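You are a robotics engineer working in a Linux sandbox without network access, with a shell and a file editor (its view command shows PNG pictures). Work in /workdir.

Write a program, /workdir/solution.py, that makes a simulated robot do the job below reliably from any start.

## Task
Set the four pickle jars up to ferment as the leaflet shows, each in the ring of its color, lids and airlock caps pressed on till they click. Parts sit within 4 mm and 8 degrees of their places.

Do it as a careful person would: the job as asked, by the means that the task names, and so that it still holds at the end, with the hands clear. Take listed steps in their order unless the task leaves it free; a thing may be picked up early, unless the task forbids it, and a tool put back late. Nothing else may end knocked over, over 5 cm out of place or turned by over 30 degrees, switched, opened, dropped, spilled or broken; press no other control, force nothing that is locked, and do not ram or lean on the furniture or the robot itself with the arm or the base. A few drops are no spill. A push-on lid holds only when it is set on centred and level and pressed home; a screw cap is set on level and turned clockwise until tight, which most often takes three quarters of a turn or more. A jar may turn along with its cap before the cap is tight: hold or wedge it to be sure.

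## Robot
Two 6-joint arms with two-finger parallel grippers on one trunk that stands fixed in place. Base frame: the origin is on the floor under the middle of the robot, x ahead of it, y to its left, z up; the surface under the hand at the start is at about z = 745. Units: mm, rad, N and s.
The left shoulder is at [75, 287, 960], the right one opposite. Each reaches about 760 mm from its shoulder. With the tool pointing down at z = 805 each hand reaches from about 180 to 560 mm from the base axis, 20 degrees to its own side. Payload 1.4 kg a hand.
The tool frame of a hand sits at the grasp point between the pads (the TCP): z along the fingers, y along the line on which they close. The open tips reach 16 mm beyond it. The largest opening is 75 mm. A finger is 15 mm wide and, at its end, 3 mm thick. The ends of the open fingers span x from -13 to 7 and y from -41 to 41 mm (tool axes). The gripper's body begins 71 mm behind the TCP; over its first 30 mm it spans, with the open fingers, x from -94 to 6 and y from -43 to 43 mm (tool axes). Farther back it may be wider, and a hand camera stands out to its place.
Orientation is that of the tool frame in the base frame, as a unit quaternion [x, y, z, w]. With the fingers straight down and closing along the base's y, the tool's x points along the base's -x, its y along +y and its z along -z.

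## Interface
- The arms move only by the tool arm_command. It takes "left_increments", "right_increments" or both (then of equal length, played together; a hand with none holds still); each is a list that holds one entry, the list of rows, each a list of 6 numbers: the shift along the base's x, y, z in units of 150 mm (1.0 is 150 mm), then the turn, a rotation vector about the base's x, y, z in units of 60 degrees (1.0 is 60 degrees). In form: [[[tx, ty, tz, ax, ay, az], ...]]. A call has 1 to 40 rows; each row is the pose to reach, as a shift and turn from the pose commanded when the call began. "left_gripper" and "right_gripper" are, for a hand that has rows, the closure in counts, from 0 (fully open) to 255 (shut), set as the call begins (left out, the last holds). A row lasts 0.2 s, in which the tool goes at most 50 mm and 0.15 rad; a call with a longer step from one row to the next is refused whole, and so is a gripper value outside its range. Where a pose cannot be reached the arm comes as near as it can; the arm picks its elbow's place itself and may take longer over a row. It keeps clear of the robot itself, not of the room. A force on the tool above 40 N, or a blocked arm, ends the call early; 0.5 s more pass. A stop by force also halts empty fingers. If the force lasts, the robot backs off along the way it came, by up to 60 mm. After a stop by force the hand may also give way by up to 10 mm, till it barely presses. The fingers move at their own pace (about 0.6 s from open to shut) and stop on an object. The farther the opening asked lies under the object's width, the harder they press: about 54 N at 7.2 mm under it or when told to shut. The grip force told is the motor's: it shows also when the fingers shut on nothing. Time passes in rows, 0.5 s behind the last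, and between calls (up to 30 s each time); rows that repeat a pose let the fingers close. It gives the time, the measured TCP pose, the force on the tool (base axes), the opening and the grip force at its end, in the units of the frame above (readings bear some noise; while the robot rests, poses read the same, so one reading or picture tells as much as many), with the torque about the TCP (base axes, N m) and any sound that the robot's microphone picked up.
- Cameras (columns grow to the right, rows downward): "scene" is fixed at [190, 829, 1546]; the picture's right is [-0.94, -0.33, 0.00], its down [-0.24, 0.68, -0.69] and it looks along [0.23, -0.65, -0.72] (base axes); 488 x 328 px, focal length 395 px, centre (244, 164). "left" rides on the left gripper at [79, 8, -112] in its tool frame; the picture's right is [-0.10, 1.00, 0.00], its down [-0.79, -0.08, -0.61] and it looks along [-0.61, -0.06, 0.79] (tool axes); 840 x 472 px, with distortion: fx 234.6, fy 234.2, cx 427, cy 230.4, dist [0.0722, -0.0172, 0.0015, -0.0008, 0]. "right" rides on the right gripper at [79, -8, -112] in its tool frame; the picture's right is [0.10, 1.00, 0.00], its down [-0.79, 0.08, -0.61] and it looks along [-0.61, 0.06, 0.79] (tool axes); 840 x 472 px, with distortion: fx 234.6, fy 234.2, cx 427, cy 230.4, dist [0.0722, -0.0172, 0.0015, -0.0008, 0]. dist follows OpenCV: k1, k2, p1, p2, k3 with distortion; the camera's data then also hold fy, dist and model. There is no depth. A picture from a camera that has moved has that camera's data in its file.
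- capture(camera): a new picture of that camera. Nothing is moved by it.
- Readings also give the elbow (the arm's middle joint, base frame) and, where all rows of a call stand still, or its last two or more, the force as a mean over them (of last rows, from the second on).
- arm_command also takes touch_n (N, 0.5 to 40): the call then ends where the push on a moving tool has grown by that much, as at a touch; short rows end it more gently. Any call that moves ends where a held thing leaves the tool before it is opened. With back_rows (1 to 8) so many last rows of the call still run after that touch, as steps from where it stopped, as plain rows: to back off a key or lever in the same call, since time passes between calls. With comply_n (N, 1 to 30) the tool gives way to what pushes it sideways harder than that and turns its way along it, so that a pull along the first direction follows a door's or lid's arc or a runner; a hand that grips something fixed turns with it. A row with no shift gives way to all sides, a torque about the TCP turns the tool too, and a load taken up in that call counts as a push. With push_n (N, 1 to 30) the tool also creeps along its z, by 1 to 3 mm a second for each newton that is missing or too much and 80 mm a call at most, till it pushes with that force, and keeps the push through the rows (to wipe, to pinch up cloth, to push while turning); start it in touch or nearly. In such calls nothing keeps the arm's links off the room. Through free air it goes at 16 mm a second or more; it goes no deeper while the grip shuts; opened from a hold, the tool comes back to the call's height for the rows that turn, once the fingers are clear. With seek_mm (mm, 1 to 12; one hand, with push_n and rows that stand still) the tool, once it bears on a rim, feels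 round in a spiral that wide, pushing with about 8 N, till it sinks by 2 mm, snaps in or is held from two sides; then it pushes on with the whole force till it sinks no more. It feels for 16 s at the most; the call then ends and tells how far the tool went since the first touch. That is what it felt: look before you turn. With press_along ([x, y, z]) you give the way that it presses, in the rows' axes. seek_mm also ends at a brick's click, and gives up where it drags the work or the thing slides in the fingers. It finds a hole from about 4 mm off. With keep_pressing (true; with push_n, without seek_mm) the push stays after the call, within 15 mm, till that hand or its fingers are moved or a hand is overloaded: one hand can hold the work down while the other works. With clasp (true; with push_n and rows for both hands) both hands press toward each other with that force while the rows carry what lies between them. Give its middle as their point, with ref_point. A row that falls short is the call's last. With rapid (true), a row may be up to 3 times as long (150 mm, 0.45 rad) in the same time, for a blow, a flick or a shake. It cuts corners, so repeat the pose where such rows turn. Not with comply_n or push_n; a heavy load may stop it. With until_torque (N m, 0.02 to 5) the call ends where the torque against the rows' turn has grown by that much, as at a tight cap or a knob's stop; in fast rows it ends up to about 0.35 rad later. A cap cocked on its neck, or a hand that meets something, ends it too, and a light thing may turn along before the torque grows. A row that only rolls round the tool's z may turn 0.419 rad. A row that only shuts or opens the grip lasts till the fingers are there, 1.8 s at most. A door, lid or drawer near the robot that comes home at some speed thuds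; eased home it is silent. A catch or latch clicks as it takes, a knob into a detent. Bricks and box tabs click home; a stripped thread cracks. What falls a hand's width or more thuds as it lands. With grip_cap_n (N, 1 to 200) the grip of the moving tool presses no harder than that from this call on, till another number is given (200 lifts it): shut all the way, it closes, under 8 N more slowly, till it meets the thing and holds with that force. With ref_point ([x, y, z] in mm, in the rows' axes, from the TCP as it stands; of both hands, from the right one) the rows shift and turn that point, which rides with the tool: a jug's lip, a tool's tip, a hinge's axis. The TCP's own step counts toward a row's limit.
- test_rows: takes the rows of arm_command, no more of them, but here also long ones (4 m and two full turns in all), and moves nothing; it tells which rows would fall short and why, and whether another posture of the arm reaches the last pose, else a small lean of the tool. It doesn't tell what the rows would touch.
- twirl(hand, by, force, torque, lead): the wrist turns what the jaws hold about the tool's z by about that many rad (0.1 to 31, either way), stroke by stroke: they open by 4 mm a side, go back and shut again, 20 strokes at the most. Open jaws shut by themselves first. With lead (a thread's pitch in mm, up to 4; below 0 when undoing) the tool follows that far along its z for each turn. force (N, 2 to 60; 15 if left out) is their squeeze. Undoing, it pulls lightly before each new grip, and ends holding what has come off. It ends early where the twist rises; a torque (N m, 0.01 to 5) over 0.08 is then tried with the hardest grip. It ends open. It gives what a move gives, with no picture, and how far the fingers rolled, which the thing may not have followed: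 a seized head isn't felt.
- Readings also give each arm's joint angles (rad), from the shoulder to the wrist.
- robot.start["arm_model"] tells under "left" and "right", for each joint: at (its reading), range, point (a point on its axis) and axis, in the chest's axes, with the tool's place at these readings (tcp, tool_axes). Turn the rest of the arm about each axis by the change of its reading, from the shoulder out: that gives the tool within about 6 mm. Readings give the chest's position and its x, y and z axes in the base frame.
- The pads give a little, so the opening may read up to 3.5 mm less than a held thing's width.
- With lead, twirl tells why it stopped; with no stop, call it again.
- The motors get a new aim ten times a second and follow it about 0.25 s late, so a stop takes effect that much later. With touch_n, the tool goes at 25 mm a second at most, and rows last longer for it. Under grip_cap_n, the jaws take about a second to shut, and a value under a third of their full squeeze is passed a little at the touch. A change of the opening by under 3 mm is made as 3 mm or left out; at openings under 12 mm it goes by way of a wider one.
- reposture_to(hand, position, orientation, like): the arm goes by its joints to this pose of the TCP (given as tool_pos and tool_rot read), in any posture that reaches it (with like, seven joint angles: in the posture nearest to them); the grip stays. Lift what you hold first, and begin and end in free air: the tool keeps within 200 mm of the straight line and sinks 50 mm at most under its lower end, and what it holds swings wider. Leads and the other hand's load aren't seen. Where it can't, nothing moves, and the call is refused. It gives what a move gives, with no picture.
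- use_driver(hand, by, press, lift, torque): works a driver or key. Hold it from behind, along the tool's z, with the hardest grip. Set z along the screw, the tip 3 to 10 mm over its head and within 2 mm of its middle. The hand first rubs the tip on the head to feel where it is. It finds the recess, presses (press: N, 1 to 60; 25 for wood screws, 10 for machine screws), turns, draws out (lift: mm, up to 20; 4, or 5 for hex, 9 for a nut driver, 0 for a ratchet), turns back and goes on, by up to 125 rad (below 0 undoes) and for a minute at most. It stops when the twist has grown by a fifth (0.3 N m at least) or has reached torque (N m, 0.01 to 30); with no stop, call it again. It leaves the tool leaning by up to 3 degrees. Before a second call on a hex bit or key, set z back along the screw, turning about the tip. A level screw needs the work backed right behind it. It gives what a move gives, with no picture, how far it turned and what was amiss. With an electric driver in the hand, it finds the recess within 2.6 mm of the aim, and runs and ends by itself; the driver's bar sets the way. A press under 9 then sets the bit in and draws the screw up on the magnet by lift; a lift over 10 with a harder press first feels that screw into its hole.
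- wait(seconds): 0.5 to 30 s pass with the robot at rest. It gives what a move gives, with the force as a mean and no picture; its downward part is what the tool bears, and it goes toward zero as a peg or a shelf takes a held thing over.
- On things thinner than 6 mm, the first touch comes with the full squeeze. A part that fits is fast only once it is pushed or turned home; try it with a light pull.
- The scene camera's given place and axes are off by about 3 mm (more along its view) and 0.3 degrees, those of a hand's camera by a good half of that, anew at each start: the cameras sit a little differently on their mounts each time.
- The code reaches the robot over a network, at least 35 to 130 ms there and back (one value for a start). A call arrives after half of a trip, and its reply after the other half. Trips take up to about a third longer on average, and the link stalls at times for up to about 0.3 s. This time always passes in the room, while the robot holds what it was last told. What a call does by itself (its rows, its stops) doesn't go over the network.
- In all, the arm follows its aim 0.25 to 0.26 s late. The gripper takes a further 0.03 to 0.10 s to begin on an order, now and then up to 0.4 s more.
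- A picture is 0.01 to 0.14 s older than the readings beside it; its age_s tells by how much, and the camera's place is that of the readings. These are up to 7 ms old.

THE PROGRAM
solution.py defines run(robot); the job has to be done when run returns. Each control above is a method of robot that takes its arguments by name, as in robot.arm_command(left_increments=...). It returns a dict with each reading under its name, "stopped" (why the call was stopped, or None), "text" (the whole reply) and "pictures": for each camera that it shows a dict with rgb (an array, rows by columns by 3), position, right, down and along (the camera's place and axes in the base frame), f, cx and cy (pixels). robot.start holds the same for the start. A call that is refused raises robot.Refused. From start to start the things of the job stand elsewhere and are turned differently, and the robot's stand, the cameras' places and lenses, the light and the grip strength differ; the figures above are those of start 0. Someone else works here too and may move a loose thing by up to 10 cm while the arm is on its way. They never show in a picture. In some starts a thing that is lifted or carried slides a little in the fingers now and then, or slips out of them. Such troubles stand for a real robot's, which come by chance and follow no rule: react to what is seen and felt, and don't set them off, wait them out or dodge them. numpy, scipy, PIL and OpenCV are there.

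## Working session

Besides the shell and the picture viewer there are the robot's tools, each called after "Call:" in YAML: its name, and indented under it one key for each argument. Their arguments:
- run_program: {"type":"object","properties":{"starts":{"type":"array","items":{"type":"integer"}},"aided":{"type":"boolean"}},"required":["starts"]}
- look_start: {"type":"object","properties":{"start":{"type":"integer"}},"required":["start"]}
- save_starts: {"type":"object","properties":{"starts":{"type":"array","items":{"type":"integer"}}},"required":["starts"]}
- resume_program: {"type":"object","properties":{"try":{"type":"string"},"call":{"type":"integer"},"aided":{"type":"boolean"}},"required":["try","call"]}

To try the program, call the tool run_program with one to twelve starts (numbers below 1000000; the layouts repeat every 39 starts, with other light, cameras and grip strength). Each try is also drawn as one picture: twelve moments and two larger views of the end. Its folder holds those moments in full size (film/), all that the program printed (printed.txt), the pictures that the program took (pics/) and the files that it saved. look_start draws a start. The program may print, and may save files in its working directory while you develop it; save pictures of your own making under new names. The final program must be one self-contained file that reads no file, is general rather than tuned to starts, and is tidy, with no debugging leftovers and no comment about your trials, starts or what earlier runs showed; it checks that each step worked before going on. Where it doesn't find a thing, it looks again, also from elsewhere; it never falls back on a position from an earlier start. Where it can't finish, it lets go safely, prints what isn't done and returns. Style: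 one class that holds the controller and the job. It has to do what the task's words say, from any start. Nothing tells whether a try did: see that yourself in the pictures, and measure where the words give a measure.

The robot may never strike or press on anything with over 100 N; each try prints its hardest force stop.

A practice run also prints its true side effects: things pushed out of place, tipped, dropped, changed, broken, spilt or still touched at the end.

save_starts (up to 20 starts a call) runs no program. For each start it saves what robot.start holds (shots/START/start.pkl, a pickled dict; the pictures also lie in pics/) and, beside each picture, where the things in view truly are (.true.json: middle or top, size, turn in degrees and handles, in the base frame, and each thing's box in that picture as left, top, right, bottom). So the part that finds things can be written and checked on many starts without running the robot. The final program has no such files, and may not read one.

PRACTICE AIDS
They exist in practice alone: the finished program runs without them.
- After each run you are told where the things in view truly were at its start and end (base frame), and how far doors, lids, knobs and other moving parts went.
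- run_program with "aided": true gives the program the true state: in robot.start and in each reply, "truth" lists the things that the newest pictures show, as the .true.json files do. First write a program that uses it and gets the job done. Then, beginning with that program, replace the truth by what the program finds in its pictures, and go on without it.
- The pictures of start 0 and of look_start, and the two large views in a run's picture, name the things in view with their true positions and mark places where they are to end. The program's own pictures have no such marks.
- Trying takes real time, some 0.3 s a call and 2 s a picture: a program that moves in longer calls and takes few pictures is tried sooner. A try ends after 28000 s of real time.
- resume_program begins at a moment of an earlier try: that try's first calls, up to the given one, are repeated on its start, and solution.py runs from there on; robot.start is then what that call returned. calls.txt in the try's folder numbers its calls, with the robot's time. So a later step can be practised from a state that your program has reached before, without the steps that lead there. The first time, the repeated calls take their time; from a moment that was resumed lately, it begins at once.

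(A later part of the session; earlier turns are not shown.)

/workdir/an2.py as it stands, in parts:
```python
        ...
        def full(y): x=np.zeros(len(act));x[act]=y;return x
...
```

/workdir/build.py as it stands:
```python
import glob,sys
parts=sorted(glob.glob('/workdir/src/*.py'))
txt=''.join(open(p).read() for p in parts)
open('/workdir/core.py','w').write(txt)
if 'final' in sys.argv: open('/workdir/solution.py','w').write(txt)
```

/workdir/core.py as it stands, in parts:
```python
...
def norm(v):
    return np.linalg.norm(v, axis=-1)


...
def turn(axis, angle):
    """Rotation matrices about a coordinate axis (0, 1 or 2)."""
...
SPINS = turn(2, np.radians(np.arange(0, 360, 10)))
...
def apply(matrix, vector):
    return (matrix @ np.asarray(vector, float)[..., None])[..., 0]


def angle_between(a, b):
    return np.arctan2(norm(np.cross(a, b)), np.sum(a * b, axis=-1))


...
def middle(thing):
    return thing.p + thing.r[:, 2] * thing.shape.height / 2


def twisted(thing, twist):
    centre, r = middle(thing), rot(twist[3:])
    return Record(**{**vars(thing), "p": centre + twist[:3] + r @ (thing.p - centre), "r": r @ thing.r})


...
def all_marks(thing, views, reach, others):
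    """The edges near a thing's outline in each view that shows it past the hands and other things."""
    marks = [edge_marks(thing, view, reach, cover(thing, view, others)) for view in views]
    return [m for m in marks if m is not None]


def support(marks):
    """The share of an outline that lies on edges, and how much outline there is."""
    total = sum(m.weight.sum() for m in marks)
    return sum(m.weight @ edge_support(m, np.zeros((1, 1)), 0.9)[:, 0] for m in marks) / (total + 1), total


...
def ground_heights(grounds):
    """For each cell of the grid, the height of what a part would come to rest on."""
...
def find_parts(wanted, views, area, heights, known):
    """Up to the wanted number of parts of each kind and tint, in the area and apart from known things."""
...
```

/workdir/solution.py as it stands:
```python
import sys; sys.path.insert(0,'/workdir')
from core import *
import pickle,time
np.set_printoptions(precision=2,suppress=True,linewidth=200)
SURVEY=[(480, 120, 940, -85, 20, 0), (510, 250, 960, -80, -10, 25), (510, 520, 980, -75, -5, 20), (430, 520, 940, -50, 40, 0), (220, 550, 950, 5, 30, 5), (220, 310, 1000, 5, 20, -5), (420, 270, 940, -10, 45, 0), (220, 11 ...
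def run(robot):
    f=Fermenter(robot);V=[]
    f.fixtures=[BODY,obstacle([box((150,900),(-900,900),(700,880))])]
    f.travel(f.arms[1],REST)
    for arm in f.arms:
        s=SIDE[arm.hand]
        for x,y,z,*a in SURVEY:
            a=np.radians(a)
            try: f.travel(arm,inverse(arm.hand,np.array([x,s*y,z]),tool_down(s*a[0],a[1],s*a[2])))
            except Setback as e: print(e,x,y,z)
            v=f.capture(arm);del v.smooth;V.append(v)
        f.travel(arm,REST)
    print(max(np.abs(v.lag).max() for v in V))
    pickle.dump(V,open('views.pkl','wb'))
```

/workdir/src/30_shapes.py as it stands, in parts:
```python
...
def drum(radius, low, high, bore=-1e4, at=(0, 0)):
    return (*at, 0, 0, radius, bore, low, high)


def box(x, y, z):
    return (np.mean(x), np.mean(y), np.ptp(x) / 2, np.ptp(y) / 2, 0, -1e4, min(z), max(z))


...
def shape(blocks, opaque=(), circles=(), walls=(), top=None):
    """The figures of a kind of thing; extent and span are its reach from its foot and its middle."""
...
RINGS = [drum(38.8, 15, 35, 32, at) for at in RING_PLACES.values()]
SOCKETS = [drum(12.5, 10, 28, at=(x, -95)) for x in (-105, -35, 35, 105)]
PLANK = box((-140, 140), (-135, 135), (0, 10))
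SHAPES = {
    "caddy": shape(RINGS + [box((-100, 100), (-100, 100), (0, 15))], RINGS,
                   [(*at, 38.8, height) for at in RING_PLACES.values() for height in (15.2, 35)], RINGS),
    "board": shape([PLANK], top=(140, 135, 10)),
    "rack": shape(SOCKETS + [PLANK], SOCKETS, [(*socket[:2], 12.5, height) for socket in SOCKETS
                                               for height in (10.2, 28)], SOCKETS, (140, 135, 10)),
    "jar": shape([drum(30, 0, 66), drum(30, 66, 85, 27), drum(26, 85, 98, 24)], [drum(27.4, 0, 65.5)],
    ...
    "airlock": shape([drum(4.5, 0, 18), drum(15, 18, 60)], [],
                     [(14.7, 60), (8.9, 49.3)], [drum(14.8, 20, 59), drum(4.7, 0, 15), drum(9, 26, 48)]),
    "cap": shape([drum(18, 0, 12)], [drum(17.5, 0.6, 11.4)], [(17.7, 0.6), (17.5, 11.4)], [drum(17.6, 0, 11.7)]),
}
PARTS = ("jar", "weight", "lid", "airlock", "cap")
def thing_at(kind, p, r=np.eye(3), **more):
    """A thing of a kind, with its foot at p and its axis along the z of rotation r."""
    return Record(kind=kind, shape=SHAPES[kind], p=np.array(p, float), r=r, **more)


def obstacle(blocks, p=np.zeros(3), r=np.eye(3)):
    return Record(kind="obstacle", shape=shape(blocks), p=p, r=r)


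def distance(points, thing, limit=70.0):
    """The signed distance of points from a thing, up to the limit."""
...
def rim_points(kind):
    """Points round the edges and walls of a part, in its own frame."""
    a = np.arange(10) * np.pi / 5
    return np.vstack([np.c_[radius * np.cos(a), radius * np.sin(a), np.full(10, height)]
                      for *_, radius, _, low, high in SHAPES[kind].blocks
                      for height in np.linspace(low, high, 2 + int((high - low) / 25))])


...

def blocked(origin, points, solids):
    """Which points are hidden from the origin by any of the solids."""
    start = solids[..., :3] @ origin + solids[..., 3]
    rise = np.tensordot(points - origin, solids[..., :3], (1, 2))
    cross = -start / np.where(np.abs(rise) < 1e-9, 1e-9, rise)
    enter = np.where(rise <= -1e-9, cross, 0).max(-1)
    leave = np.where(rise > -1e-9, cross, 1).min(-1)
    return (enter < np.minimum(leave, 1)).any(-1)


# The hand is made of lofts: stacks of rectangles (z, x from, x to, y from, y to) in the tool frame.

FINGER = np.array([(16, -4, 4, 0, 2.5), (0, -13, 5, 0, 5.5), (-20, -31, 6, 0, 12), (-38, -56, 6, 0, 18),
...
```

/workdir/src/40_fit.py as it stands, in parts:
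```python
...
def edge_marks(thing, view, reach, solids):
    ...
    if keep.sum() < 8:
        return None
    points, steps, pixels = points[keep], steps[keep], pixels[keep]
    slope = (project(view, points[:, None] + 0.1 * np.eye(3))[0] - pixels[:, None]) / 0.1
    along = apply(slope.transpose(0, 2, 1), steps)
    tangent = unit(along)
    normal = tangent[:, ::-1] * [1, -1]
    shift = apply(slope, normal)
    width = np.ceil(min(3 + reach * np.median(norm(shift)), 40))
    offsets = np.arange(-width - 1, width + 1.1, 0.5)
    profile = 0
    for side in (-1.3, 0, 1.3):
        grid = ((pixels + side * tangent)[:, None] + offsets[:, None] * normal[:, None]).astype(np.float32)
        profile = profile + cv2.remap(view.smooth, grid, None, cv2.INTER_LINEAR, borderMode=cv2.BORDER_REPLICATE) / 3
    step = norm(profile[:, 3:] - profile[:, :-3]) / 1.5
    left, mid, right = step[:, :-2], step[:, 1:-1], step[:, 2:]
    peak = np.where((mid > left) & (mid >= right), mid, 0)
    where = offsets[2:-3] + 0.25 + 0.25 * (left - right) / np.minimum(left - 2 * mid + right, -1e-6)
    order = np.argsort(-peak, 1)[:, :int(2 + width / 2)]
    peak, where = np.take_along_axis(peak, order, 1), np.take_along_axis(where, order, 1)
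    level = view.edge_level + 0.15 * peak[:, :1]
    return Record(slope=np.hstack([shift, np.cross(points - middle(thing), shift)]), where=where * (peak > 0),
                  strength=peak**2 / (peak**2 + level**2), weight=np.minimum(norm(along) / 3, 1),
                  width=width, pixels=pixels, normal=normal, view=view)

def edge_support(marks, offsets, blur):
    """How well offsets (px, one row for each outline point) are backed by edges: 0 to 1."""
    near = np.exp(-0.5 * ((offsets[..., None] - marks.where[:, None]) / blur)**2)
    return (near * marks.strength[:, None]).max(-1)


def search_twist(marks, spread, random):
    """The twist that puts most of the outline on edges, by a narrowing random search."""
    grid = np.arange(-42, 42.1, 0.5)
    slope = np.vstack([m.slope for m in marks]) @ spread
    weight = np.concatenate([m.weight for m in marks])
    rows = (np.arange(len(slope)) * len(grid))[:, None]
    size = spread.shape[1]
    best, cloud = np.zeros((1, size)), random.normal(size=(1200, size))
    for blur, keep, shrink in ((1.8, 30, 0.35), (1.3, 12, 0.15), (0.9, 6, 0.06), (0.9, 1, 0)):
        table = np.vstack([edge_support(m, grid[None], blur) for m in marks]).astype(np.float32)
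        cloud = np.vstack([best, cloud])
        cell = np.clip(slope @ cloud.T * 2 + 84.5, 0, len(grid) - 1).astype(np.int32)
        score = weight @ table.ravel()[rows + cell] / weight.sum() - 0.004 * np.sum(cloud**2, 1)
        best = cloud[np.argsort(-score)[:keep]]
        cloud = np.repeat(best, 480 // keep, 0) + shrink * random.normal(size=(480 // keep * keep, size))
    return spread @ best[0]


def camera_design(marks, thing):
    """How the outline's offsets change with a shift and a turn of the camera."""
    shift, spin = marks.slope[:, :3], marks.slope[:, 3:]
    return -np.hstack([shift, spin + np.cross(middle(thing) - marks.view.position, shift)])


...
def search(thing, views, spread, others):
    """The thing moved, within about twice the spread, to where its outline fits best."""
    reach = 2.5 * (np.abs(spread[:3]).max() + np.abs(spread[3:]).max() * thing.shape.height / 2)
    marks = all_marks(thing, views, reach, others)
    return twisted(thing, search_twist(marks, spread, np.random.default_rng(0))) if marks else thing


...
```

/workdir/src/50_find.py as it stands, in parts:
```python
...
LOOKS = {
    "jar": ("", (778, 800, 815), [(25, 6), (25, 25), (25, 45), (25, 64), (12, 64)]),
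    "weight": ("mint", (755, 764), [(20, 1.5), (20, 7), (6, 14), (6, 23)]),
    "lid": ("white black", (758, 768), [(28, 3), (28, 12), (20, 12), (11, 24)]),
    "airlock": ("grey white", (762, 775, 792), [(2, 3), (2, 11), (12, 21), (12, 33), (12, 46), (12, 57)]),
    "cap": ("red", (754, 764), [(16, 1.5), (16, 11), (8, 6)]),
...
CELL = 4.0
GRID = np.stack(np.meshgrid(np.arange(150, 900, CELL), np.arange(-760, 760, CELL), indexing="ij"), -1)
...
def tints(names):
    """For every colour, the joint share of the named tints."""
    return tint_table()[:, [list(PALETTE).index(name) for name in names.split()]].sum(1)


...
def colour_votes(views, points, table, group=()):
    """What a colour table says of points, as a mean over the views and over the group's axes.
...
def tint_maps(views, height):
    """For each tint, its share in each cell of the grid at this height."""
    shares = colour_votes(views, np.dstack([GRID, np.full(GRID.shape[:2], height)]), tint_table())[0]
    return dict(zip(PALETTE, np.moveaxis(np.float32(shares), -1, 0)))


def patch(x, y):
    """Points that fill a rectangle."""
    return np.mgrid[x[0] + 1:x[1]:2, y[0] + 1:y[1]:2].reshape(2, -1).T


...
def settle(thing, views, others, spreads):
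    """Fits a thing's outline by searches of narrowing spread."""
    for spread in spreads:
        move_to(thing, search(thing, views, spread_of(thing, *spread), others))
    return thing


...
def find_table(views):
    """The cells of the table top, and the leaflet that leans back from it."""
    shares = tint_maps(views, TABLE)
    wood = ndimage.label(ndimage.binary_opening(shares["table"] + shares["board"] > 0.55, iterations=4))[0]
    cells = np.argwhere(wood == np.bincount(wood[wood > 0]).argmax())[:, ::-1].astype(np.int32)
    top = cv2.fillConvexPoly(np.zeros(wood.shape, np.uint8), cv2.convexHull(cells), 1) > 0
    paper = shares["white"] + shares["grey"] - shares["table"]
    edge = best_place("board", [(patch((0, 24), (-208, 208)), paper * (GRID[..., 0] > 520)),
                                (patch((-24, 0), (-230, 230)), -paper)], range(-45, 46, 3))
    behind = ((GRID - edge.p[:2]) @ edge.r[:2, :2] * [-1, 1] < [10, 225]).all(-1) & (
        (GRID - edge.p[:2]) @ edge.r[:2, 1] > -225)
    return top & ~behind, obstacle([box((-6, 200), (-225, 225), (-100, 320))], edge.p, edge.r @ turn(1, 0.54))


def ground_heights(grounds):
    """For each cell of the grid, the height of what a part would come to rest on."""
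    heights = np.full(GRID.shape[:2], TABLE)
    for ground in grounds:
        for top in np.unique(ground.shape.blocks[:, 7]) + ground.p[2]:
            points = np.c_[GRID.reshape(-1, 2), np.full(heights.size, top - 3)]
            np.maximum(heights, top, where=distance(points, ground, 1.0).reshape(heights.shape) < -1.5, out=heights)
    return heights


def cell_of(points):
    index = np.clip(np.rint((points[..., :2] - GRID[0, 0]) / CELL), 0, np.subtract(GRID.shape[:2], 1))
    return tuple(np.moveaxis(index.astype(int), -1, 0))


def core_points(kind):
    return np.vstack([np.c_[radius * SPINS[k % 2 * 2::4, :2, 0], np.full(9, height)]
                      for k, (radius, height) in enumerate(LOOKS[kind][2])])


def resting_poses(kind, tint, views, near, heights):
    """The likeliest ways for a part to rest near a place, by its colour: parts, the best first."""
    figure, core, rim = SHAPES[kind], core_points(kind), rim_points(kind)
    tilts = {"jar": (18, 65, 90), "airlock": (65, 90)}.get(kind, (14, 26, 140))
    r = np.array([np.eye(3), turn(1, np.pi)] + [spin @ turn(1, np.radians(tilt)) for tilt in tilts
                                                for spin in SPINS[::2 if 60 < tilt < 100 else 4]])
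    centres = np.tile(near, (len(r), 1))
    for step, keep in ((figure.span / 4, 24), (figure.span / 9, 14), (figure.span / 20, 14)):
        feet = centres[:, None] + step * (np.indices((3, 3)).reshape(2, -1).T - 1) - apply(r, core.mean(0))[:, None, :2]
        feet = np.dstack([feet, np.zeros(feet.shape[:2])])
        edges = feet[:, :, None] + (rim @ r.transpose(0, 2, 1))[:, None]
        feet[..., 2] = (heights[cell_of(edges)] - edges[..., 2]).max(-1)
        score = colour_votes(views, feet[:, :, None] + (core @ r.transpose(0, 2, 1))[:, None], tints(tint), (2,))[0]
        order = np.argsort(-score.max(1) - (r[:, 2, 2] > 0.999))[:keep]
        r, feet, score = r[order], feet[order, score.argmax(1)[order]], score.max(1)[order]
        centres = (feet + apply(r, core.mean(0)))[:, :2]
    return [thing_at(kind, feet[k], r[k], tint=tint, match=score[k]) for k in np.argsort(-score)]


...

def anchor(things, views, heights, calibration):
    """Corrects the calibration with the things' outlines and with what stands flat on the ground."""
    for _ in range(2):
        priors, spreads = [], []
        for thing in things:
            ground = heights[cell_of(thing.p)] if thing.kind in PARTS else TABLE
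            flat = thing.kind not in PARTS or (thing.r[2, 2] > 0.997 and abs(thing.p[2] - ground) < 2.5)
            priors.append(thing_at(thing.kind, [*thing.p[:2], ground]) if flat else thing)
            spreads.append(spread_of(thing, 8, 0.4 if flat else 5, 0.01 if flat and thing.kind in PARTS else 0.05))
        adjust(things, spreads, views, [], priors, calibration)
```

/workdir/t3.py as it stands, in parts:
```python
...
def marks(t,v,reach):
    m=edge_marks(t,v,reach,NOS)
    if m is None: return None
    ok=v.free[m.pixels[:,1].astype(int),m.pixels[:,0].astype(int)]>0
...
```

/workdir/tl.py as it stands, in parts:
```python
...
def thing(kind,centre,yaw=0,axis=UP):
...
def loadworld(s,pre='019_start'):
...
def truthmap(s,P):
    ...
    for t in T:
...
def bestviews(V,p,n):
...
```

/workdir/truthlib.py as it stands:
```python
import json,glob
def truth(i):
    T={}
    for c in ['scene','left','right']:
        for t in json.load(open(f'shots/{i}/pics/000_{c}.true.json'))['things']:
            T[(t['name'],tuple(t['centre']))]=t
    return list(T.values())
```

View /workdir/v/a.png

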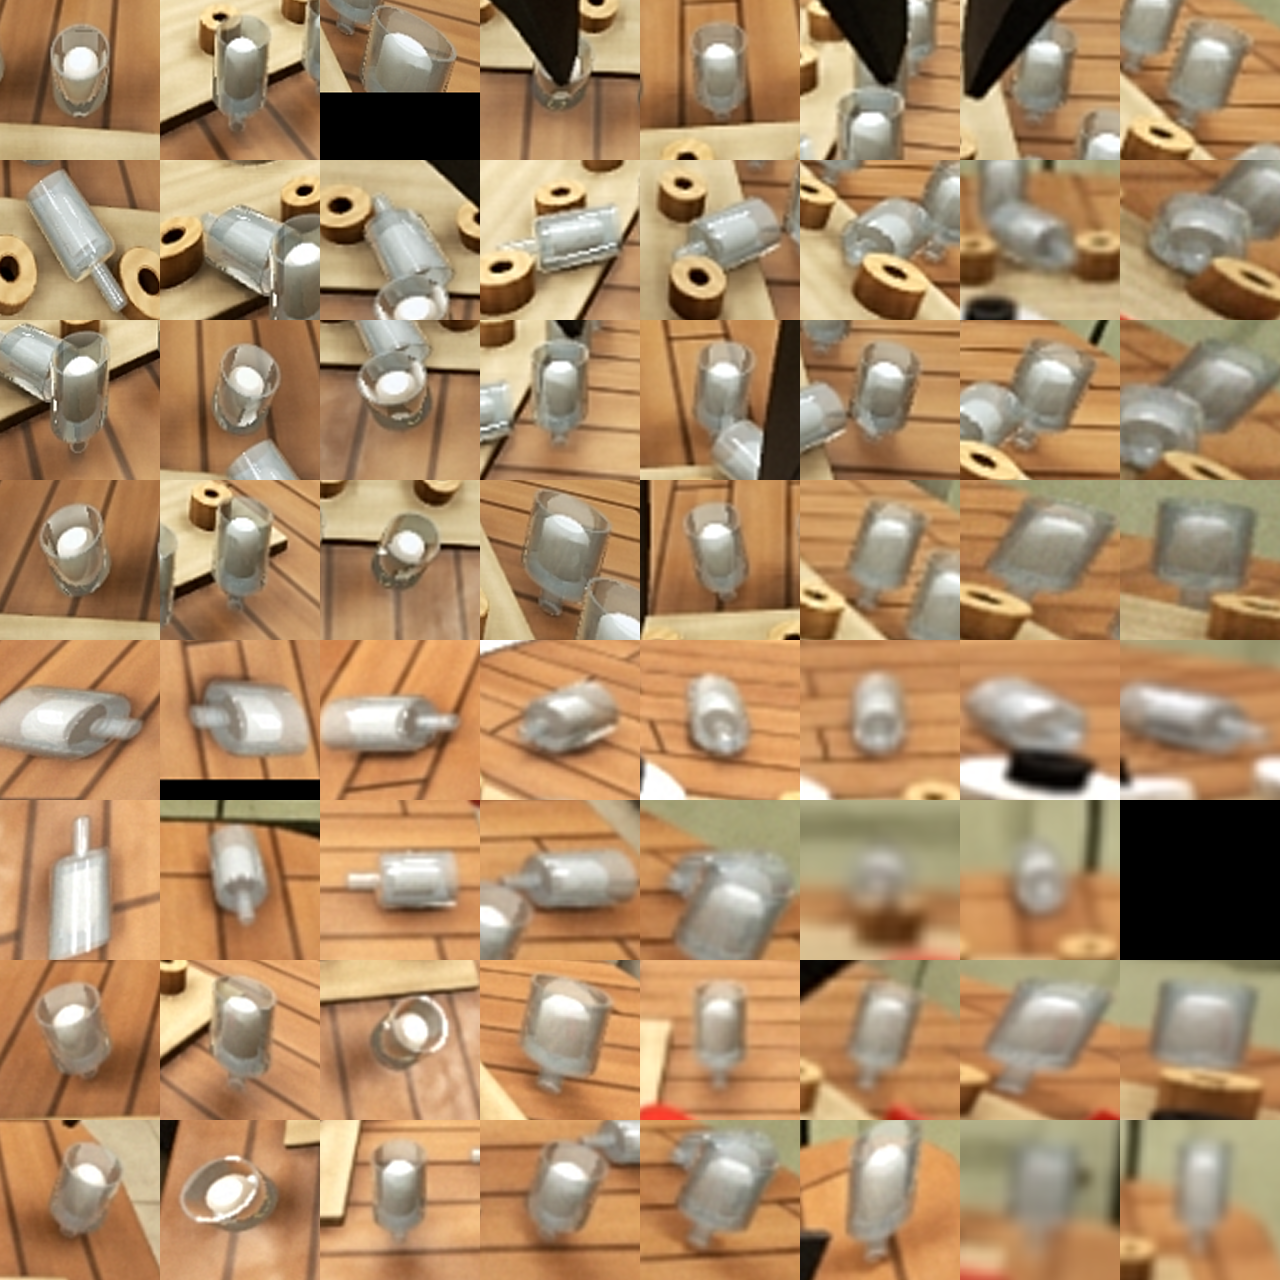

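```bash
cd /workdir && cat > t26.py <<'E'
from tl import *
import core,cProfile,pstats
s=sys.argv[1]
V,cal,cad,B,P,top,leaf=loadworld(s);T=truthmap(s,P);H=ground_heights([cad]+B)
rp=core.resting_poses;fp=core.fit_part;se=core.evidence
def ev(t,*a):
    e=se(t,*a);print('     try',middle(t),t.r[:,2],'match %.2f ev %.1f'%(t.match,e),np.round(support(all_marks(t,a[0],1,a[1])),2));return e
def f(kind,tint,views,near,*a):
    print('near',near);r=fp(kind,tint,views,near,*a);print('  ->',r and middle(r));return r
core.fit_part=f;core.evidence=ev
for t in T:
    if t['name']=='airlock':print(t['at'],t['tilt'])
pr=cProfile.Profile();pr.enable()
find_parts({('airlock','grey white'):4},V,top,H,[cad]+B+[p for p in P if p.kind!='airlock'])
pr.disable();pstats.Stats(pr).sort_stats('cumtime').print_stats(14)
E
OMP_NUM_THREADS=1 python3 t26.py 14 | cut -c1-150;  OMP_NUM_THREADS=1 python3 t26.py 32 | cut -c1-150 | head -50
```

```text
[ 721.1  -440.21  760.  ] 90
[ 409.41 -589.47  760.  ] 90
[ 570.22 -517.44  775.  ] 0
[ 350.74 -514.14  775.  ] 0
near [ 410. -600.]
     try [ 409.86 -594.45  777.05] [-0.04 -0.05  1.  ] match 0.63 ev -26.2 [  0.31 282.89]
     try [ 409.56 -589.21  759.95] [ 0.07 -1.   -0.01] match 0.81 ev 30.8 [  0.5  297.48]
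     try [ 410.58 -597.62  763.05] [-0.46  0.81  0.37] match 0.69 ev -4.2 [  0.38 278.  ]
     try [ 410.31 -593.35  760.95] [0.01 0.96 0.29] match 0.75 ev 17.3 [  0.46 291.61]
     try [ 411.25 -592.97  761.57] [-0.07  0.96  0.27] match 0.74 ev 16.0 [  0.46 290.19]
     try [ 409.79 -593.98  762.35] [-0.42  0.9  -0.06] match 0.72 ev -4.7 [  0.38 293.8 ]
  -> [ 409.56 -589.21  759.95]
near [ 730. -440.]
     try [ 722.94 -440.41  758.26] [-0.89  0.31  0.33] match 0.79 ev 30.7 [  0.48 405.  ]
     try [ 722.1  -439.38  759.24] [ 0.99 -0.15 -0.02] match 0.84 ev 55.6 [  0.52 451.41]
     try [ 729.35 -440.87  758.77] [-0.88  0.46 -0.08] match 0.73 ev 15.3 [  0.43 440.21]
     try [ 728.35 -440.61  758.27] [-1.    0.01 -0.01] match 0.76 ev 5.8 [  0.41 454.82]
     try [ 724.7  -434.7   759.73] [-0.7   0.69  0.19] match 0.68 ev -9.0 [  0.38 417.93]
     try [ 723.68 -436.33  762.19] [-0.96  0.12  0.25] match 0.78 ev 10.5 [  0.42 442.87]
  -> [ 722.1  -439.38  759.24]
near [ 758. -156.]
     try [ 774.1  -144.57  773.66] [-0.14 -0.02  0.99] match 0.66 ev -25.2 [  0.32 299.4 ]
     try [ 768.61 -165.18  764.19] [-0.4   0.79  0.46] match 0.77 ev -37.0 [  0.28 316.18]
     try [ 773.07 -168.19  765.31] [-0.72  0.51  0.47] match 0.81 ev -44.7 [  0.26 311.33]
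     try [ 770.91 -163.62  765.03] [-0.12  0.85  0.51] match 0.76 ev -33.2 [  0.3  316.96]
     try [ 768.07 -167.14  763.92] [-0.91  0.24  0.33] match 0.75 ev -40.5 [  0.27 310.42]
     try [ 768.53 -168.44  763.97] [-0.95  0.07  0.31] match 0.74 ev -40.3 [  0.27 303.72]
  -> None
near [ 750. -204.]
     try [ 765.66 -219.8   774.73] [0.11 0.02 0.99] match 0.65 ev 2.3 [  0.41 286.13]
     try [ 761.38 -214.12  763.02] [-0.58 -0.53  0.61] match 0.75 ev -33.3 [  0.28 268.3 ]
     try [ 761.73 -208.51  763.1 ] [-0.89 -0.22  0.39] match 0.77 ev -34.3 [  0.27 268.51]
     try [ 762.77 -203.32  763.33] [-0.76  0.55  0.34] match 0.76 ev -39.2 [  0.28 339.2 ]
     try [ 760.46 -208.26  764.94] [-0.51 -0.71  0.49] match 0.77 ev -31.8 [  0.29 288.88]
     try [ 762.66 -212.14  763.11] [-0.93 -0.03  0.37] match 0.76 ev -35.1 [  0.27 270.78]
  -> None
near [ 754. -180.]
     try [ 764.13 -197.08  762.53] [-0.55 -0.66  0.51] match 0.75 ev -32.7 [  0.3  326.66]
     try [ 766.34 -183.32  762.47] [-0.36  0.77  0.52] match 0.77 ev -29.1 [  0.32 351.28]
     try [ 767.69 -190.16  759.9 ] [-0.53  0.58  0.62] match 0.73 ev -29.4 [  0.32 353.25]
     try [ 765.01 -186.64  763.86] [-0.9   0.17  0.39] match 0.78 ev -43.1 [  0.27 321.79]
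     try [ 767.55 -184.4   761.06] [-0.19  0.9   0.39] match 0.77 ev -28.9 [  0.32 351.55]
     try [ 767.26 -186.4   761.62] [-0.91 -0.27  0.33] match 0.75 ev -32.6 [  0.29 296.8 ]
  -> None
near [ 758. -136.]
     try [ 774.24 -142.85  773.28] [-0.04 -0.02  1.  ] match 0.69 ev -35.3 [  0.3  371.14]
     try [ 770.69 -150.29  763.29] [-0.73 -0.36  0.58] match 0.75 ev -40.2 [  0.26 284.48]
     try [ 770.39 -150.72  763.79] [-0.65 -0.56  0.51] match 0.76 ev -39.1 [  0.27 305.64]
     try [ 770.63 -150.88  764.31] [-0.84 -0.02  0.54] match 0.79 ev -46.0 [  0.25 300.6 ]
     try [ 771.06 -148.89  763.29] [-0.59  0.51  0.62] match 0.74 ev -41.7 [  0.28 350.11]
     try [ 770.21 -147.56  763.4 ] [-0.82  0.42  0.39] match 0.73 ev -57.7 [  0.23 347.63]
  -> None
near [ 746. -224.]
     try [ 762.22 -221.16  776.35] [ 0.09 -0.09  0.99] match 0.65 ev 4.4 [  0.41 306.16]
     try [ 759.35 -227.65  763.88] [-0.15  0.94  0.31] match 0.77 ev -35.3 [  0.28 300.3 ]
     try [ 759.94 -214.35  763.44] [-0.86 -0.37  0.34] match 0.75 ev -28.1 [  0.29 262.69]
     try [ 759.37 -211.56  763.23] [-0.93 -0.    0.37] match 0.75 ev -31.5 [  0.28 258.9 ]
     try [ 759.29 -210.57  763.61] [-0.73 -0.61  0.3 ] match 0.76 ev -26.1 [  0.31 275.21]
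     try [ 758.15 -208.53  763.67] [-0.84  0.4   0.37] match 0.75 ev -28.7 [  0.29 264.27]
  -> None
         2031376 function calls (2030864 primitive calls) in 8.915 seconds

   Ordered by: cumulative time
   List reduced from 288 to 14 due to restriction <14>

   ncalls  tottime  percall  cumtime  percall filename:lineno(function)
        1    0.008    0.008    8.915    8.915 /workdir/core.py:883(find_parts)
        7    0.000    0.000    7.887    1.127 /workdir/t26.py:8(f)
        7    0.001    0.000    7.885    1.126 /workdir/core.py:865(fit_part)
       42    0.003    0.000    5.984    0.142 /workdir/core.py:778(settle)
       84    0.007    0.000    5.970    0.071 /workdir/core.py:630(search)
       84    0.564    0.007    4.351    0.052 /workdir/core.py:577(search_twist)
     3660    1.545    0.000    3.608    0.001 /workdir/core.py:571(edge_support)
      175    0.006    0.000    3.196    0.018 /workdir/core.py:612(all_marks)
    65339    3.031    0.000    3.031    0.000 {method 'reduce' of 'numpy.ufunc' objects}
     1575    0.424    0.000    2.599    0.002 /workdir/core.py:533(edge_marks)
     7247    0.005    0.000    2.293    0.000 {method 'max' of 'numpy.ndarray' objects}
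       42    0.001    0.000    1.511    0.036 /workdir/t26.py:6(ev)
      185    0.001    0.000    0.931    0.005 {built-in method builtins.sum}


[ 477.   -451.44  775.  ] 0
[ 386.51 -410.73  770.  ] 90
[ 403.6  -464.17  775.  ] 0
[ 537.04 -457.53  775.  ] 0
near [ 390. -416.]
     try [ 395.49 -429.87  771.93] [ 0.23 -0.97 -0.03] match 0.83 ev 10.8 [  0.42 464.16]
     try [ 393.52 -421.76  769.6 ] [ 0.44 -0.9   0.07] match 0.81 ev 23.1 [  0.45 459.01]
     try [ 394.77 -425.8   770.56] [-0.38  0.92 -0.11] match 0.78 ev 51.9 [  0.51 458.7 ]
     try [ 393.6  -424.42  770.77] [ 0.19 -0.89  0.42] match 0.79 ev 26.2 [  0.46 461.5 ]
     try [ 397.61 -432.98  772.53] [ 0.1  -0.89  0.44] match 0.81 ev 7.0 [  0.42 458.37]
     try [ 392.23 -430.26  773.13] [ 0.43 -0.72  0.54] match 0.75 ev 5.8 [  0.41 466.79]
  -> [ 394.77 -425.8   770.56]
near [710.  24.]
     try [712.11  11.34 776.01] [0.01 0.03 1.  ] match 0.67 ev -27.3 [  0.34 422.1 ]
     try [721.01   9.14 761.73] [-0.5  -0.77  0.4 ] match 0.82 ev -24.6 [  0.34 397.26]
     try [721.24  12.64 762.84] [-0.53 -0.78  0.34] match 0.82 ev -29.5 [  0.33 397.4 ]
     try [723.7   17.06 766.04] [-0.04 -0.83  0.55] match 0.79 ev -35.5 [  0.32 423.09]
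     try [723.03  15.44 762.91] [0.01 0.91 0.42] match 0.80 ev -16.7 [  0.36 425.92]
     try [721.76   9.33 763.41] [-0.83 -0.38  0.42] match 0.82 ev -45.0 [  0.29 392.6 ]
  -> None
near [ 402. -464.]
     try [ 403.62 -464.11  775.15] [-0.    0.01  1.  ] match 0.85 ev 133.1 [  0.66 508.05]
     try [ 399.96 -450.24  770.11] [-0.13  0.99 -0.02] match 0.81 ev 2.0 [  0.4  495.39]
     try [ 404.13 -463.14  776.12] [-0.01 -0.04 -1.  ] match 0.80 ev 8.2 [  0.42 499.38]
     try [ 403.76 -451.99  769.53] [-0.05 -0.86  0.5 ] match 0.78 ev 0.6 [  0.4  503.68]
     try [ 400.57 -451.86  769.64] [ 0.06 -0.86  0.51] match 0.78 ev 12.2 [  0.42 498.79]
     try [ 398.29 -449.82  770.6 ] [ 0.34 -0.86  0.38] match 0.78 ev 6.6 [  0.41 500.8 ]
  -> [ 403.62 -464.11  775.15]
near [714.  44.]
     try [728.4   47.35 777.04] [-0.01 -0.11  0.99] match 0.65 ev -20.9 [  0.35 420.09]
     try [728.88  34.77 760.84] [-0.07  0.89  0.45] match 0.82 ev -17.1 [  0.36 425.94]
     try [727.13  34.86 761.96] [0.08 0.93 0.36] match 0.82 ev -15.3 [  0.36 429.9 ]
     try [725.42  33.99 763.75] [-0.38  0.75  0.54] match 0.82 ev -36.4 [  0.31 402.79]
     try [724.93  29.94 763.91] [-0.46 -0.75  0.47] match 0.81 ev -31.7 [  0.32 396.48]
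     try [727.32  33.25 761.77] [0.22 0.97 0.08] match 0.83 ev -22.4 [  0.35 422.07]
  -> None
near [ 538. -460.]
     try [ 536.88 -457.18  774.91] [ 0.   -0.01  1.  ] match 0.83 ev 121.0 [  0.64 501.7 ]
     try [ 537.3  -456.86  774.9 ] [ 0.05  0.05 -1.  ] match 0.76 ev 9.0 [  0.42 494.11]
  -> [ 536.88 -457.18  774.91]
near [718.  64.]
     try [727.24  56.97 777.62] [ 0.11 -0.12  0.99] match 0.67 ev -30.3 [  0.32 402.3 ]
     try [732.68  52.96 765.55] [0.01 0.89 0.46] match 0.82 ev -23.6 [  0.34 425.1 ]
     try [729.26  50.17 763.68] [-0.6  -0.58  0.55] match 0.80 ev -31.0 [  0.32 366.58]
     try [731.7   51.25 761.26] [ 0.27  0.96 -0.01] match 0.81 ev -23.8 [  0.34 411.74]
     try [731.05  47.5  760.89] [-0.14 -0.99 -0.05] match 0.81 ev -12.9 [  0.37 400.41]
     try [733.07  54.15 765.29] [-0.39  0.83  0.39] match 0.82 ev -37.9 [  0.31 404.04]
  -> None
near [702.   0.]
     try [715.17  -5.18 775.82] [0.02 0.   1.  ] match 0.72 ev -23.7 [  0.34 420.98]
```

```bash
cd /workdir && python3 - <<'E'
import re
p='src/40_fit.py';s=open(p).read()
old=s[s.index('def edge_support'):s.index('def search_twist')]
new='''def edge_support(marks, offsets, blur):
    """How well offsets (px, one row for each outline point) are backed by edges: 0 to 1."""
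    best = 0
    for where, strength in zip(marks.where.T[..., None], marks.strength.T[..., None]):
        best = np.maximum(best, strength * np.exp((offsets - where)**2 * (-0.5 / blur**2)))
    return best


'''
s=s.replace(old,new)
old=s[s.index('def search_twist'):s.index('def camera_design')]
new='''def search_twist(marks, spread, random):
    """The twist that puts most of the outline on edges, by a narrowing random search."""
    width = max(m.width for m in marks) + 4
    grid = np.arange(-width, width + 0.1, 0.5, dtype=np.float32)
    slope = np.float32(np.vstack([m.slope for m in marks]) @ spread)
    weight = np.float32(np.concatenate([m.weight for m in marks]))
    rows = np.arange(len(slope), dtype=np.int32)[:, None] * len(grid)
    size = spread.shape[1]
    best, cloud = np.zeros((1, size)), random.normal(size=(1200, size))
    for blur, keep, shrink in ((1.8, 30, 0.35), (1.3, 12, 0.15), (0.9, 6, 0.06), (0.9, 1, 0)):
        table = np.vstack([edge_support(m, grid[None], blur) for m in marks])
        cloud = np.vstack([best, cloud], dtype=np.float32)
        cell = np.clip(slope @ (2 * cloud.T) + (2 * width + 0.5), 0, len(grid) - 1).astype(np.int32)
        score = weight @ table.take(rows + cell) / weight.sum() - 0.004 * np.sum(cloud**2, 1)
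        best = cloud[np.argsort(-score)[:keep]]
        cloud = np.repeat(best, 480 // keep, 0) + shrink * random.normal(size=(480 // keep * keep, size))
    return spread @ best[0]


'''
s=s.replace(old,new)
s=s.replace("width = np.ceil(min(3 + reach * np.median(norm(shift)), 40))","width = int(min(4 + reach * np.median(norm(shift)), 40))")
s=s.replace("offsets = np.arange(-width - 1, width + 1.1, 0.5)","offsets = np.arange(-width - 1, width + 1.1, 0.5, dtype=np.float32)")
s=s.replace("    step = norm(profile[:, 3:] - profile[:, :-3]) / 1.5\n","    step = np.sqrt((profile[:, 3:] - profile[:, :-3])**2 @ np.ones(3, np.float32)) / 1.5\n")
open(p,'w').write(s)
p='src/30_shapes.py';s=open(p).read()
old=s[s.index('def blocked'):s.index('# The hand is made')]
new='''def blocked(origin, points, solids):
    """Which points are hidden from the origin by any of the solids."""
    rays, planes = np.float32(points - origin), solids.transpose(1, 0, 2)
    start = np.float32(planes[..., :3] @ origin + planes[..., 3])
    rise = np.float32(planes[..., :3]) @ rays.T
    cross = -start[..., None] / np.where(np.abs(rise) < 1e-9, 1e-9, rise)
    enter = np.where(rise <= -1e-9, cross, 0).max(0)
    leave = np.where(rise > -1e-9, cross, 1).min(0)
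    return (enter < np.minimum(leave, 1)).any(0)


'''
s=s.replace(old,new);open(p,'w').write(s)
E
python3 build.py
cat > t27.py <<'E'
from tl import *
# edge response of circles round airlocks / sockets / others
def resp(items,rs,hs):
    M=np.zeros((len(hs),len(rs)));W=M+1e-9
    for V,t,oth,at in items:
        vs=bestviews(V,middle(t),5)
        for i,h in enumerate(hs):
            for j,r in enumerate(rs):
                u=Record(**vars(t));u.shape=Record(**vars(t.shape));u.shape.circles=[(*at,r,h)];u.shape.walls=[];u.shape.corners=np.zeros((0,3))
                a,b=support(all_marks(u,vs,.1,oth));M[i,j]+=a*b;W[i,j]+=b
    print('     ',np.array(rs))
    for h,m in zip(hs,M/W): print('%5.1f'%h,(m*100).round().astype(int))
I=[];S=[]
for s in (14,32):
    V,cal,cad,B,P,top,leaf=loadworld(s)
    I+=[(V,p,[],(0,0)) for p in P if p.kind=='airlock' and norm(p.p[:2]-[390,-430])>36]
    S+=[(V,b,[],(x,-95)) for b in B if b.kind=='rack' for x in (-35,105)]
print(len(I))
resp(I,[3,4,5,7,9,11,12,13,14,15],[0,1,14,16,17,18,19,20,21,22,24,26,28,30])
resp(S,[4,5,6,10,11,12,13,14,15],[9,10,11,22,24,26,27,28,29,30,32])
E
time OMP_NUM_THREADS=1 python3 t27.py
```

```text
4
      [ 3  4  5  7  9 11 12 13 14 15]
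  0.0 [49 43 40 39 30 28 28 28 30 30]
  1.0 [46 45 46 37 31 28 28 29 30 30]
 14.0 [27 32 34 37 39 38 38 38 36 34]
 16.0 [33 33 32 35 31 40 43 43 41 37]
 17.0 [36 35 34 31 29 41 48 50 44 38]
 18.0 [38 37 34 26 28 41 49 53 48 40]
 19.0 [41 38 32 26 29 40 44 49 52 45]
 20.0 [40 37 31 27 32 36 37 42 52 50]
 21.0 [36 35 32 30 36 34 35 39 48 51]
 22.0 [33 36 36 37 39 34 34 37 43 49]
 24.0 [26 27 29 44 38 31 28 29 34 40]
 26.0 [29 31 32 40 51 32 32 31 34 39]
 28.0 [28 29 31 35 33 35 35 33 33 36]
 30.0 [29 32 32 29 28 33 36 36 37 38]
      [ 4  5  6 10 11 12 13 14 15]
  9.0 [ 0  0  0  0 81 72 68 45 27]
 10.0 [ 0  0  0  0  0 66 79 63 35]
 11.0 [ 0  0  0  0  0  0 73 78 50]
 22.0 [ 0  0  0  0  0  0 28 37 39]
 24.0 [ 0  0  0  0  0  0 26 34 37]
 26.0 [ 0  0  0  0  0  0 32 30 31]
 27.0 [ 0  0  0  0  0 51 37 30 32]
 28.0 [47 50 49 32 40 48 48 39 37]
 29.0 [63 74 58 20 28 44 61 56 45]
 30.0 [68 86 61 13 21 37 65 70 51]
 32.0 [40 54 47 24 27 35 49 51 44]
real	0m4.182s
user	0m3.771s
sys	0m0.426s
```

```bash
cd /workdir && python3 - <<'E'
p='src/30_shapes.py';s=open(p).read()
s=s.replace("drum(12.5, 10, 28, at=(x, -95))","drum(13.6, 10, 30, at=(x, -95))")
s=s.replace('''[(*socket[:2], 12.5, height) for socket in SOCKETS
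                                               for height in (10.2, 28)]''','''[(*socket[:2], *circle) for socket in SOCKETS
                                               for circle in ((13.6, 10.5), (13.6, 30), (5, 30))]''')
s=s.replace("[(14.7, 60), (8.9, 49.3)], [drum(14.8, 20, 59), drum(4.7, 0, 15), drum(9, 26, 48)]","[(14.7, 60), (13.6, 18.6), (8.9, 49.3)],\n                     [drum(14.8, 20, 59), drum(4.7, 0, 15), drum(9, 26, 48)]")
s=s.replace('''[drum(17.5, 0.6, 11.4)], [(17.7, 0.6), (17.5, 11.4)], [drum(17.6, 0, 11.7)])''','''[drum(17.5, 0.6, 11.4)],
                 [(17.7, 0.6), (17.5, 11.4), (15.3, 0.3)], [drum(17.6, 0, 11.7)])''')
open(p,'w').write(s)
p='src/50_find.py';s=open(p).read()
old=s[s.index('def resting_poses'):s.index('def anchor')]
new='''def colour_match(views, points, tint, others):
    """How much of a tint the views show at sets of points, not counting those inside other things."""
    share, flat = colour_votes(views, points, tints(tint))[0], points.reshape(-1, 3)
    for other in others:
        if other.kind in PARTS and norm(middle(other) - flat[0]) < 130:
            share = share * (distance(flat, other, 5.0) > 2).reshape(share.shape)
    return share.mean(-1)


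def resting_poses(kind, tint, views, near, heights, others):
    """The likeliest ways for a part to rest near a place, by its colour: parts, the best first."""
    figure, core, rim = SHAPES[kind], core_points(kind), rim_points(kind)
    tilts = {"jar": (18, 65, 90), "airlock": (65, 90)}.get(kind, (14, 26, 145))
    r = np.array([np.eye(3), turn(1, np.pi)] + [spin @ turn(1, np.radians(tilt)) for tilt in tilts
                                                for spin in SPINS[::2 if 60 < tilt < 100 else 4]])
    centres, shifts = np.tile(near, (len(r), 1)), np.indices((3, 3)).reshape(2, -1).T - 1
    for step, keep in ((figure.span / 4, 24), (figure.span / 8, 14), (figure.span / 18, 14)):
        feet = centres[:, None] + step * shifts - apply(r, core.mean(0))[:, None, :2]
        feet = np.dstack([feet, np.zeros(feet.shape[:2])])
        edges = feet[:, :, None] + (rim @ r.transpose(0, 2, 1))[:, None]
        feet[..., 2] = (heights[cell_of(edges)] - edges[..., 2]).max(-1)
        score = colour_match(views, feet[:, :, None] + (core @ r.transpose(0, 2, 1))[:, None], tint, others)
        order = np.argsort(-score.max(1) - (r[:, 2, 2] > 0.999))[:keep]
        r, feet, score = r[order], feet[order, score.argmax(1)[order]], score.max(1)[order]
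        centres = (feet + apply(r, core.mean(0)))[:, :2]
    return [thing_at(kind, feet[k], r[k], tint=tint, match=score[k]) for k in np.argsort(-score)]


def rate(part, views, others):
    """Notes how well a part's colour and outline are borne out; upside down is the less likely."""
    part.match = colour_match(views, core_points(part.kind) @ part.r.T + part.p, part.tint, others)
    part.support = support(all_marks(part, views, 1, others))[0]
    part.score = part.match * (part.support - 0.3) * (0.8 if part.r[2, 2] < -0.3 else 1)
    return part


def nearest_views(views, point, count):
    return sorted(views, key=lambda view: -colour_votes([view], point[None], tints("red"))[1][0])[:count]


def fit_part(kind, tint, views, near, heights, others):
    """The part near a place, in the pose that its colour and its outline bear out best, or None."""
    def fit(pose):
        return rate(settle(pose, views, others, [(2.5, 2, 0.1), (1.2, 1.2, 0.04)]), views, others)

    views = nearest_views(views, np.r_[near, 770.0], 9)
    poses, tried = resting_poses(kind, tint, views, near, heights, others), []
    if poses[0].match < 0.3:
        return None
    for pose in sorted(poses, key=lambda pose: pose.r[2, 2] < 0.999):
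        if pose.match > 0.8 * poses[0].match and len(tried) < 5 and all(
                angle_between(pose.r[:, 2], other.r[:, 2]) > 0.2 for other in tried):
            tried.append(fit(pose))
            if pose.support > 0.62 and pose.match > poses[0].match - 0.02 and pose.r[2, 2] > 0.99:
                break
    best = max(tried, key=lambda pose: pose.score)
    if best.r[2, 2] < 0.8:
        slides = np.outer([-0.15, 0, 0.15], best.r[:, 2] * best.shape.height)
        best = max([best] + [fit(twisted(best, np.r_[slide, flip * best.r[:, 0]]))
                             for slide in slides for flip in (0, np.pi)], key=lambda pose: pose.score)
    return best if best.match > 0.3 and best.support > 0.43 else None


def find_parts(wanted, views, area, heights, known):
    """Up to the wanted number of parts of each kind and tint, in the area and apart from known things."""
    maps, found = functools.cache(lambda height: tint_maps(views, height)), []
    for (kind, tint), count in wanted.items():
        blur, fits = SHAPES[kind].radius / CELL / 2, []
        strength = area * np.max([ndimage.gaussian_filter(sum(maps(height)[name] for name in tint.split()), blur)
                                  for height in LOOKS[kind][1]], 0)
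        for part in known + found:
            strength[footprint(part)] = 0
        for _ in range(count + 4):
            near, peak, others = GRID.reshape(-1, 2)[strength.argmax()], strength.max(), known + found + fits
            if peak < (0.25 if len(fits) < count else 0.9 * min(part.strength for part in fits)):
                break
            part = fit_part(kind, tint, views, near, heights, others)
            if part and all(norm(middle(part) - middle(other)) > 22 for other in others if other.kind in PARTS):
                part.strength = peak
                strength[footprint(part)] = 0
                fits.append(part)
            strength[norm(GRID - near) < 1.3 * SHAPES[kind].radius] = 0
        fits = sorted(fits, key=lambda part: -part.score)[:count]
        for k, part in enumerate(fits):
            others = known + found + fits[:k] + fits[k + 1:]
            if part.r[2, 2] < 0.8 and any(norm(middle(part) - middle(other)) < 80 for other in fits[k + 1:] + fits[:k]):
                again = fit_part(kind, tint, views, middle(part)[:2], heights, others)
                fits[k] = again if again and again.score > part.score else part
        found += fits
    return found


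def footprint(thing):
    """The cells of the grid that a part takes up, with a margin."""
    points = np.c_[GRID.reshape(-1, 2), np.full(GRID[..., 0].size, middle(thing)[2])]
    return (distance(points, thing, 9.0).reshape(GRID.shape[:2]) < 8) & (thing.kind in PARTS)


'''
s=s.replace(old,new)
old=s[s.index('    behind = '):s.index('def ground_heights')]
new='''    local = (GRID - edge.p[:2]) @ edge.r[:2, :2]
    behind = (local[..., 0] > -25) & (np.abs(local[..., 1]) < 240)
    return top & ~behind, obstacle([box((-14, 200), (-225, 225), (-100, 320))], edge.p, edge.r @ turn(1, 0.54))


'''
s=s.replace(old,new)
s=s.replace('''paper * (GRID[..., 0] > 520)),
                                (patch((-24, 0), (-230, 230)), -paper)]''','''paper * (GRID[..., 0] > 520)),
                                (patch((-16, 0), (-230, 230)), -2 * paper)]''').replace("patch((0, 24), (-208, 208))","patch((0, 16), (-208, 208))")
open(p,'w').write(s)
E
python3 build.py; export OMP_NUM_THREADS=1; (python3 t24.py 32 14 4 7 16 > o1.txt 2>&1 & python3 t24.py 22 23 27 33 37 > o2.txt 2>&1; wait); cat o1.txt o2.txt | sed 's/np.float64//g'
```

```text
019_start32 t [ 2.2  4.1  1.3 13.6  3.2] caddy 3.19 [('rack', (0.83)), ('board', (0.87))] n 20
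   air:0.4,-0,89/90 jar:1.1,-0,64/65
   l86/82 l82/81 l82/80 l81/79 c98/81 c98/81 c93/80 c93/75 w84/73 w82/72 w86/67 w74/70 j58/57 j51/61 j51/47 j72/59 a83/61 a82/61 a81/61 a76/57
019_start14 t [ 1.7  4.4  1.3 17.2  3.8] caddy 3.71 [('rack', (0.8)), ('board', (0.86))] n 20
   air:0.7,-2,89/90 air:0.2,-0,91/90
   l81/77 l81/77 l74/75 l61/73 c94/84 c94/81 c98/77 c91/74 w83/69 w77/67 w78/65 w62/62 j70/48 j48/57 j58/50 j52/64 a83/56 a70/60 a70/58 a82/52
019_start4 t [ 2.1  3.8  1.2 15.   3.3] caddy 3.71 [('board', (0.27)), ('rack', (0.82))] n 20
   wei:1.6,0,11/0 air:0.5,-0,91/90
   l83/82 l84/80 l80/77 l75/79 c96/84 c96/84 c97/81 c94/82 w75/64 w71/62 w62/57 w68/45 j58/59 j58/58 j46/53 j79/61 a82/58 a74/57 a74/55 a78/53
019_start7 t [ 1.6  4.   1.3 14.4  3.3] caddy 3.56 [('rack', (0.77)), ('board', (0.84))] n 20
   air:0.2,0,62/63 air:0.7,-0,89/90
   l65/75 l68/73 l62/74 l64/71 c92/82 c96/79 c94/79 c92/79 w64/69 w54/70 w61/64 w48/66 j47/57 j59/57 j49/45 j72/57 a50/60 a57/54 a55/52 a67/48
019_start16 t [ 2.   4.4  1.4 15.8  3.1] caddy 3.60 [('rack', (0.83)), ('board', (0.87))] n 20
   air:0.4,-1,89/90 air:0.2,-1,89/90
   l77/80 l78/79 l78/78 l73/76 c97/84 c94/82 c93/81 c90/80 w80/71 w75/70 w68/68 w70/66 j54/63 j38/66 j43/64 j68/66 a75/58 a79/54 a55/64 a66/57
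019_start22 t [ 2.2  3.9  1.2 17.8  2. ] caddy 2.94 [('rack', (0.82)), ('board', (0.7))] n 12
   jar:497.2,-34,16/17 wei:492.4,-7,0/0 air:0.6,-1,89/90 jar:580.7,-43,0/0 wei:404.9,-7,0/0 air:0.2,-1,89/90 jar:615.3,-38,16/0 wei:569.6,-7,0/0 jar:400.9,-38,16/0 wei:480.1,-7,0/0
   l80/81 l82/79 l68/81 l65/79 c96/86 c95/83 c96/83 c94/82 a76/61 a82/58 a81/58 a76/60
019_start23 t [ 1.8  4.1  1.2 15.9  3.5] caddy 3.21 [('board', (0.87)), ('rack', (0.78))] n 19
   jar:0.5,-1,16/20 air:60.6,0,0/0 jar:31.6,-1,87/90
   l81/77 l82/76 l76/71 l66/66 c91/81 c93/80 c92/78 c96/67 w85/71 w86/70 w85/70 w84/68 j82/51 j33/49 j63/55 j57/60 a79/55 a71/54 a75/52
019_start27 t [ 2.1  4.6  1.3 12.3  3.4] caddy 3.45 [('rack', (0.79)), ('board', (0.85))] n 20
   air:1.0,-1,89/90
   l81/74 l79/74 l70/74 l72/69 c95/80 c92/78 c94/77 c97/72 w81/69 w72/70 w84/61 w81/52 j63/57 j53/58 j63/49 j75/63 a78/56 a77/53 a76/51 a83/49
019_start33 t [1.7 3.4 1.2 9.7 2.8] caddy 3.44 [('rack', (0.78)), ('board', (0.23))] n 17
   jar:1.3,1,3/0 wei:1.0,0,6/0 air:0.4,-1,71/73 wei:93.5,0,6/0 jar:117.3,1,3/0 wei:126.5,0,6/0
   l70/76 l68/74 l64/75 l49/70 c93/82 c95/81 c92/81 c87/77 w67/55 w63/56 j33/45 j39/49 j48/51 a74/53 a62/56 a64/53 a67/50
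019_start37 t [ 2.   4.7  1.3 13.6  2.2] caddy 3.71 [('board', (0.85)), ('rack', (0.79))] n 14
   air:2.7,-1,69/90 wei:106.2,1,0/0 air:56.8,-16,69/0 jar:107.4,4,1/15 air:76.3,-10,0/0 lid:128.4,4,0/13 cap:96.6,3,0/25
   l75/82 l77/80 l76/79 c97/85 c97/84 c93/76 w77/75 w69/73 w68/73 j59/61 j61/66 j51/57 a78/58 a70/47
```

```bash
cd /workdir && python3 -c "
import cv2,numpy as np
I=[cv2.resize(cv2.imread(f'v/m{s}.png'),None,fx=.85,fy=.85,interpolation=cv2.INTER_AREA) for s in (4,22,23,33,37,7)]
cv2.imwrite('v/a.png',np.vstack([np.hstack(I[i:i+2]) for i in (0,2,4)]))"
```

```text
(no output)
```

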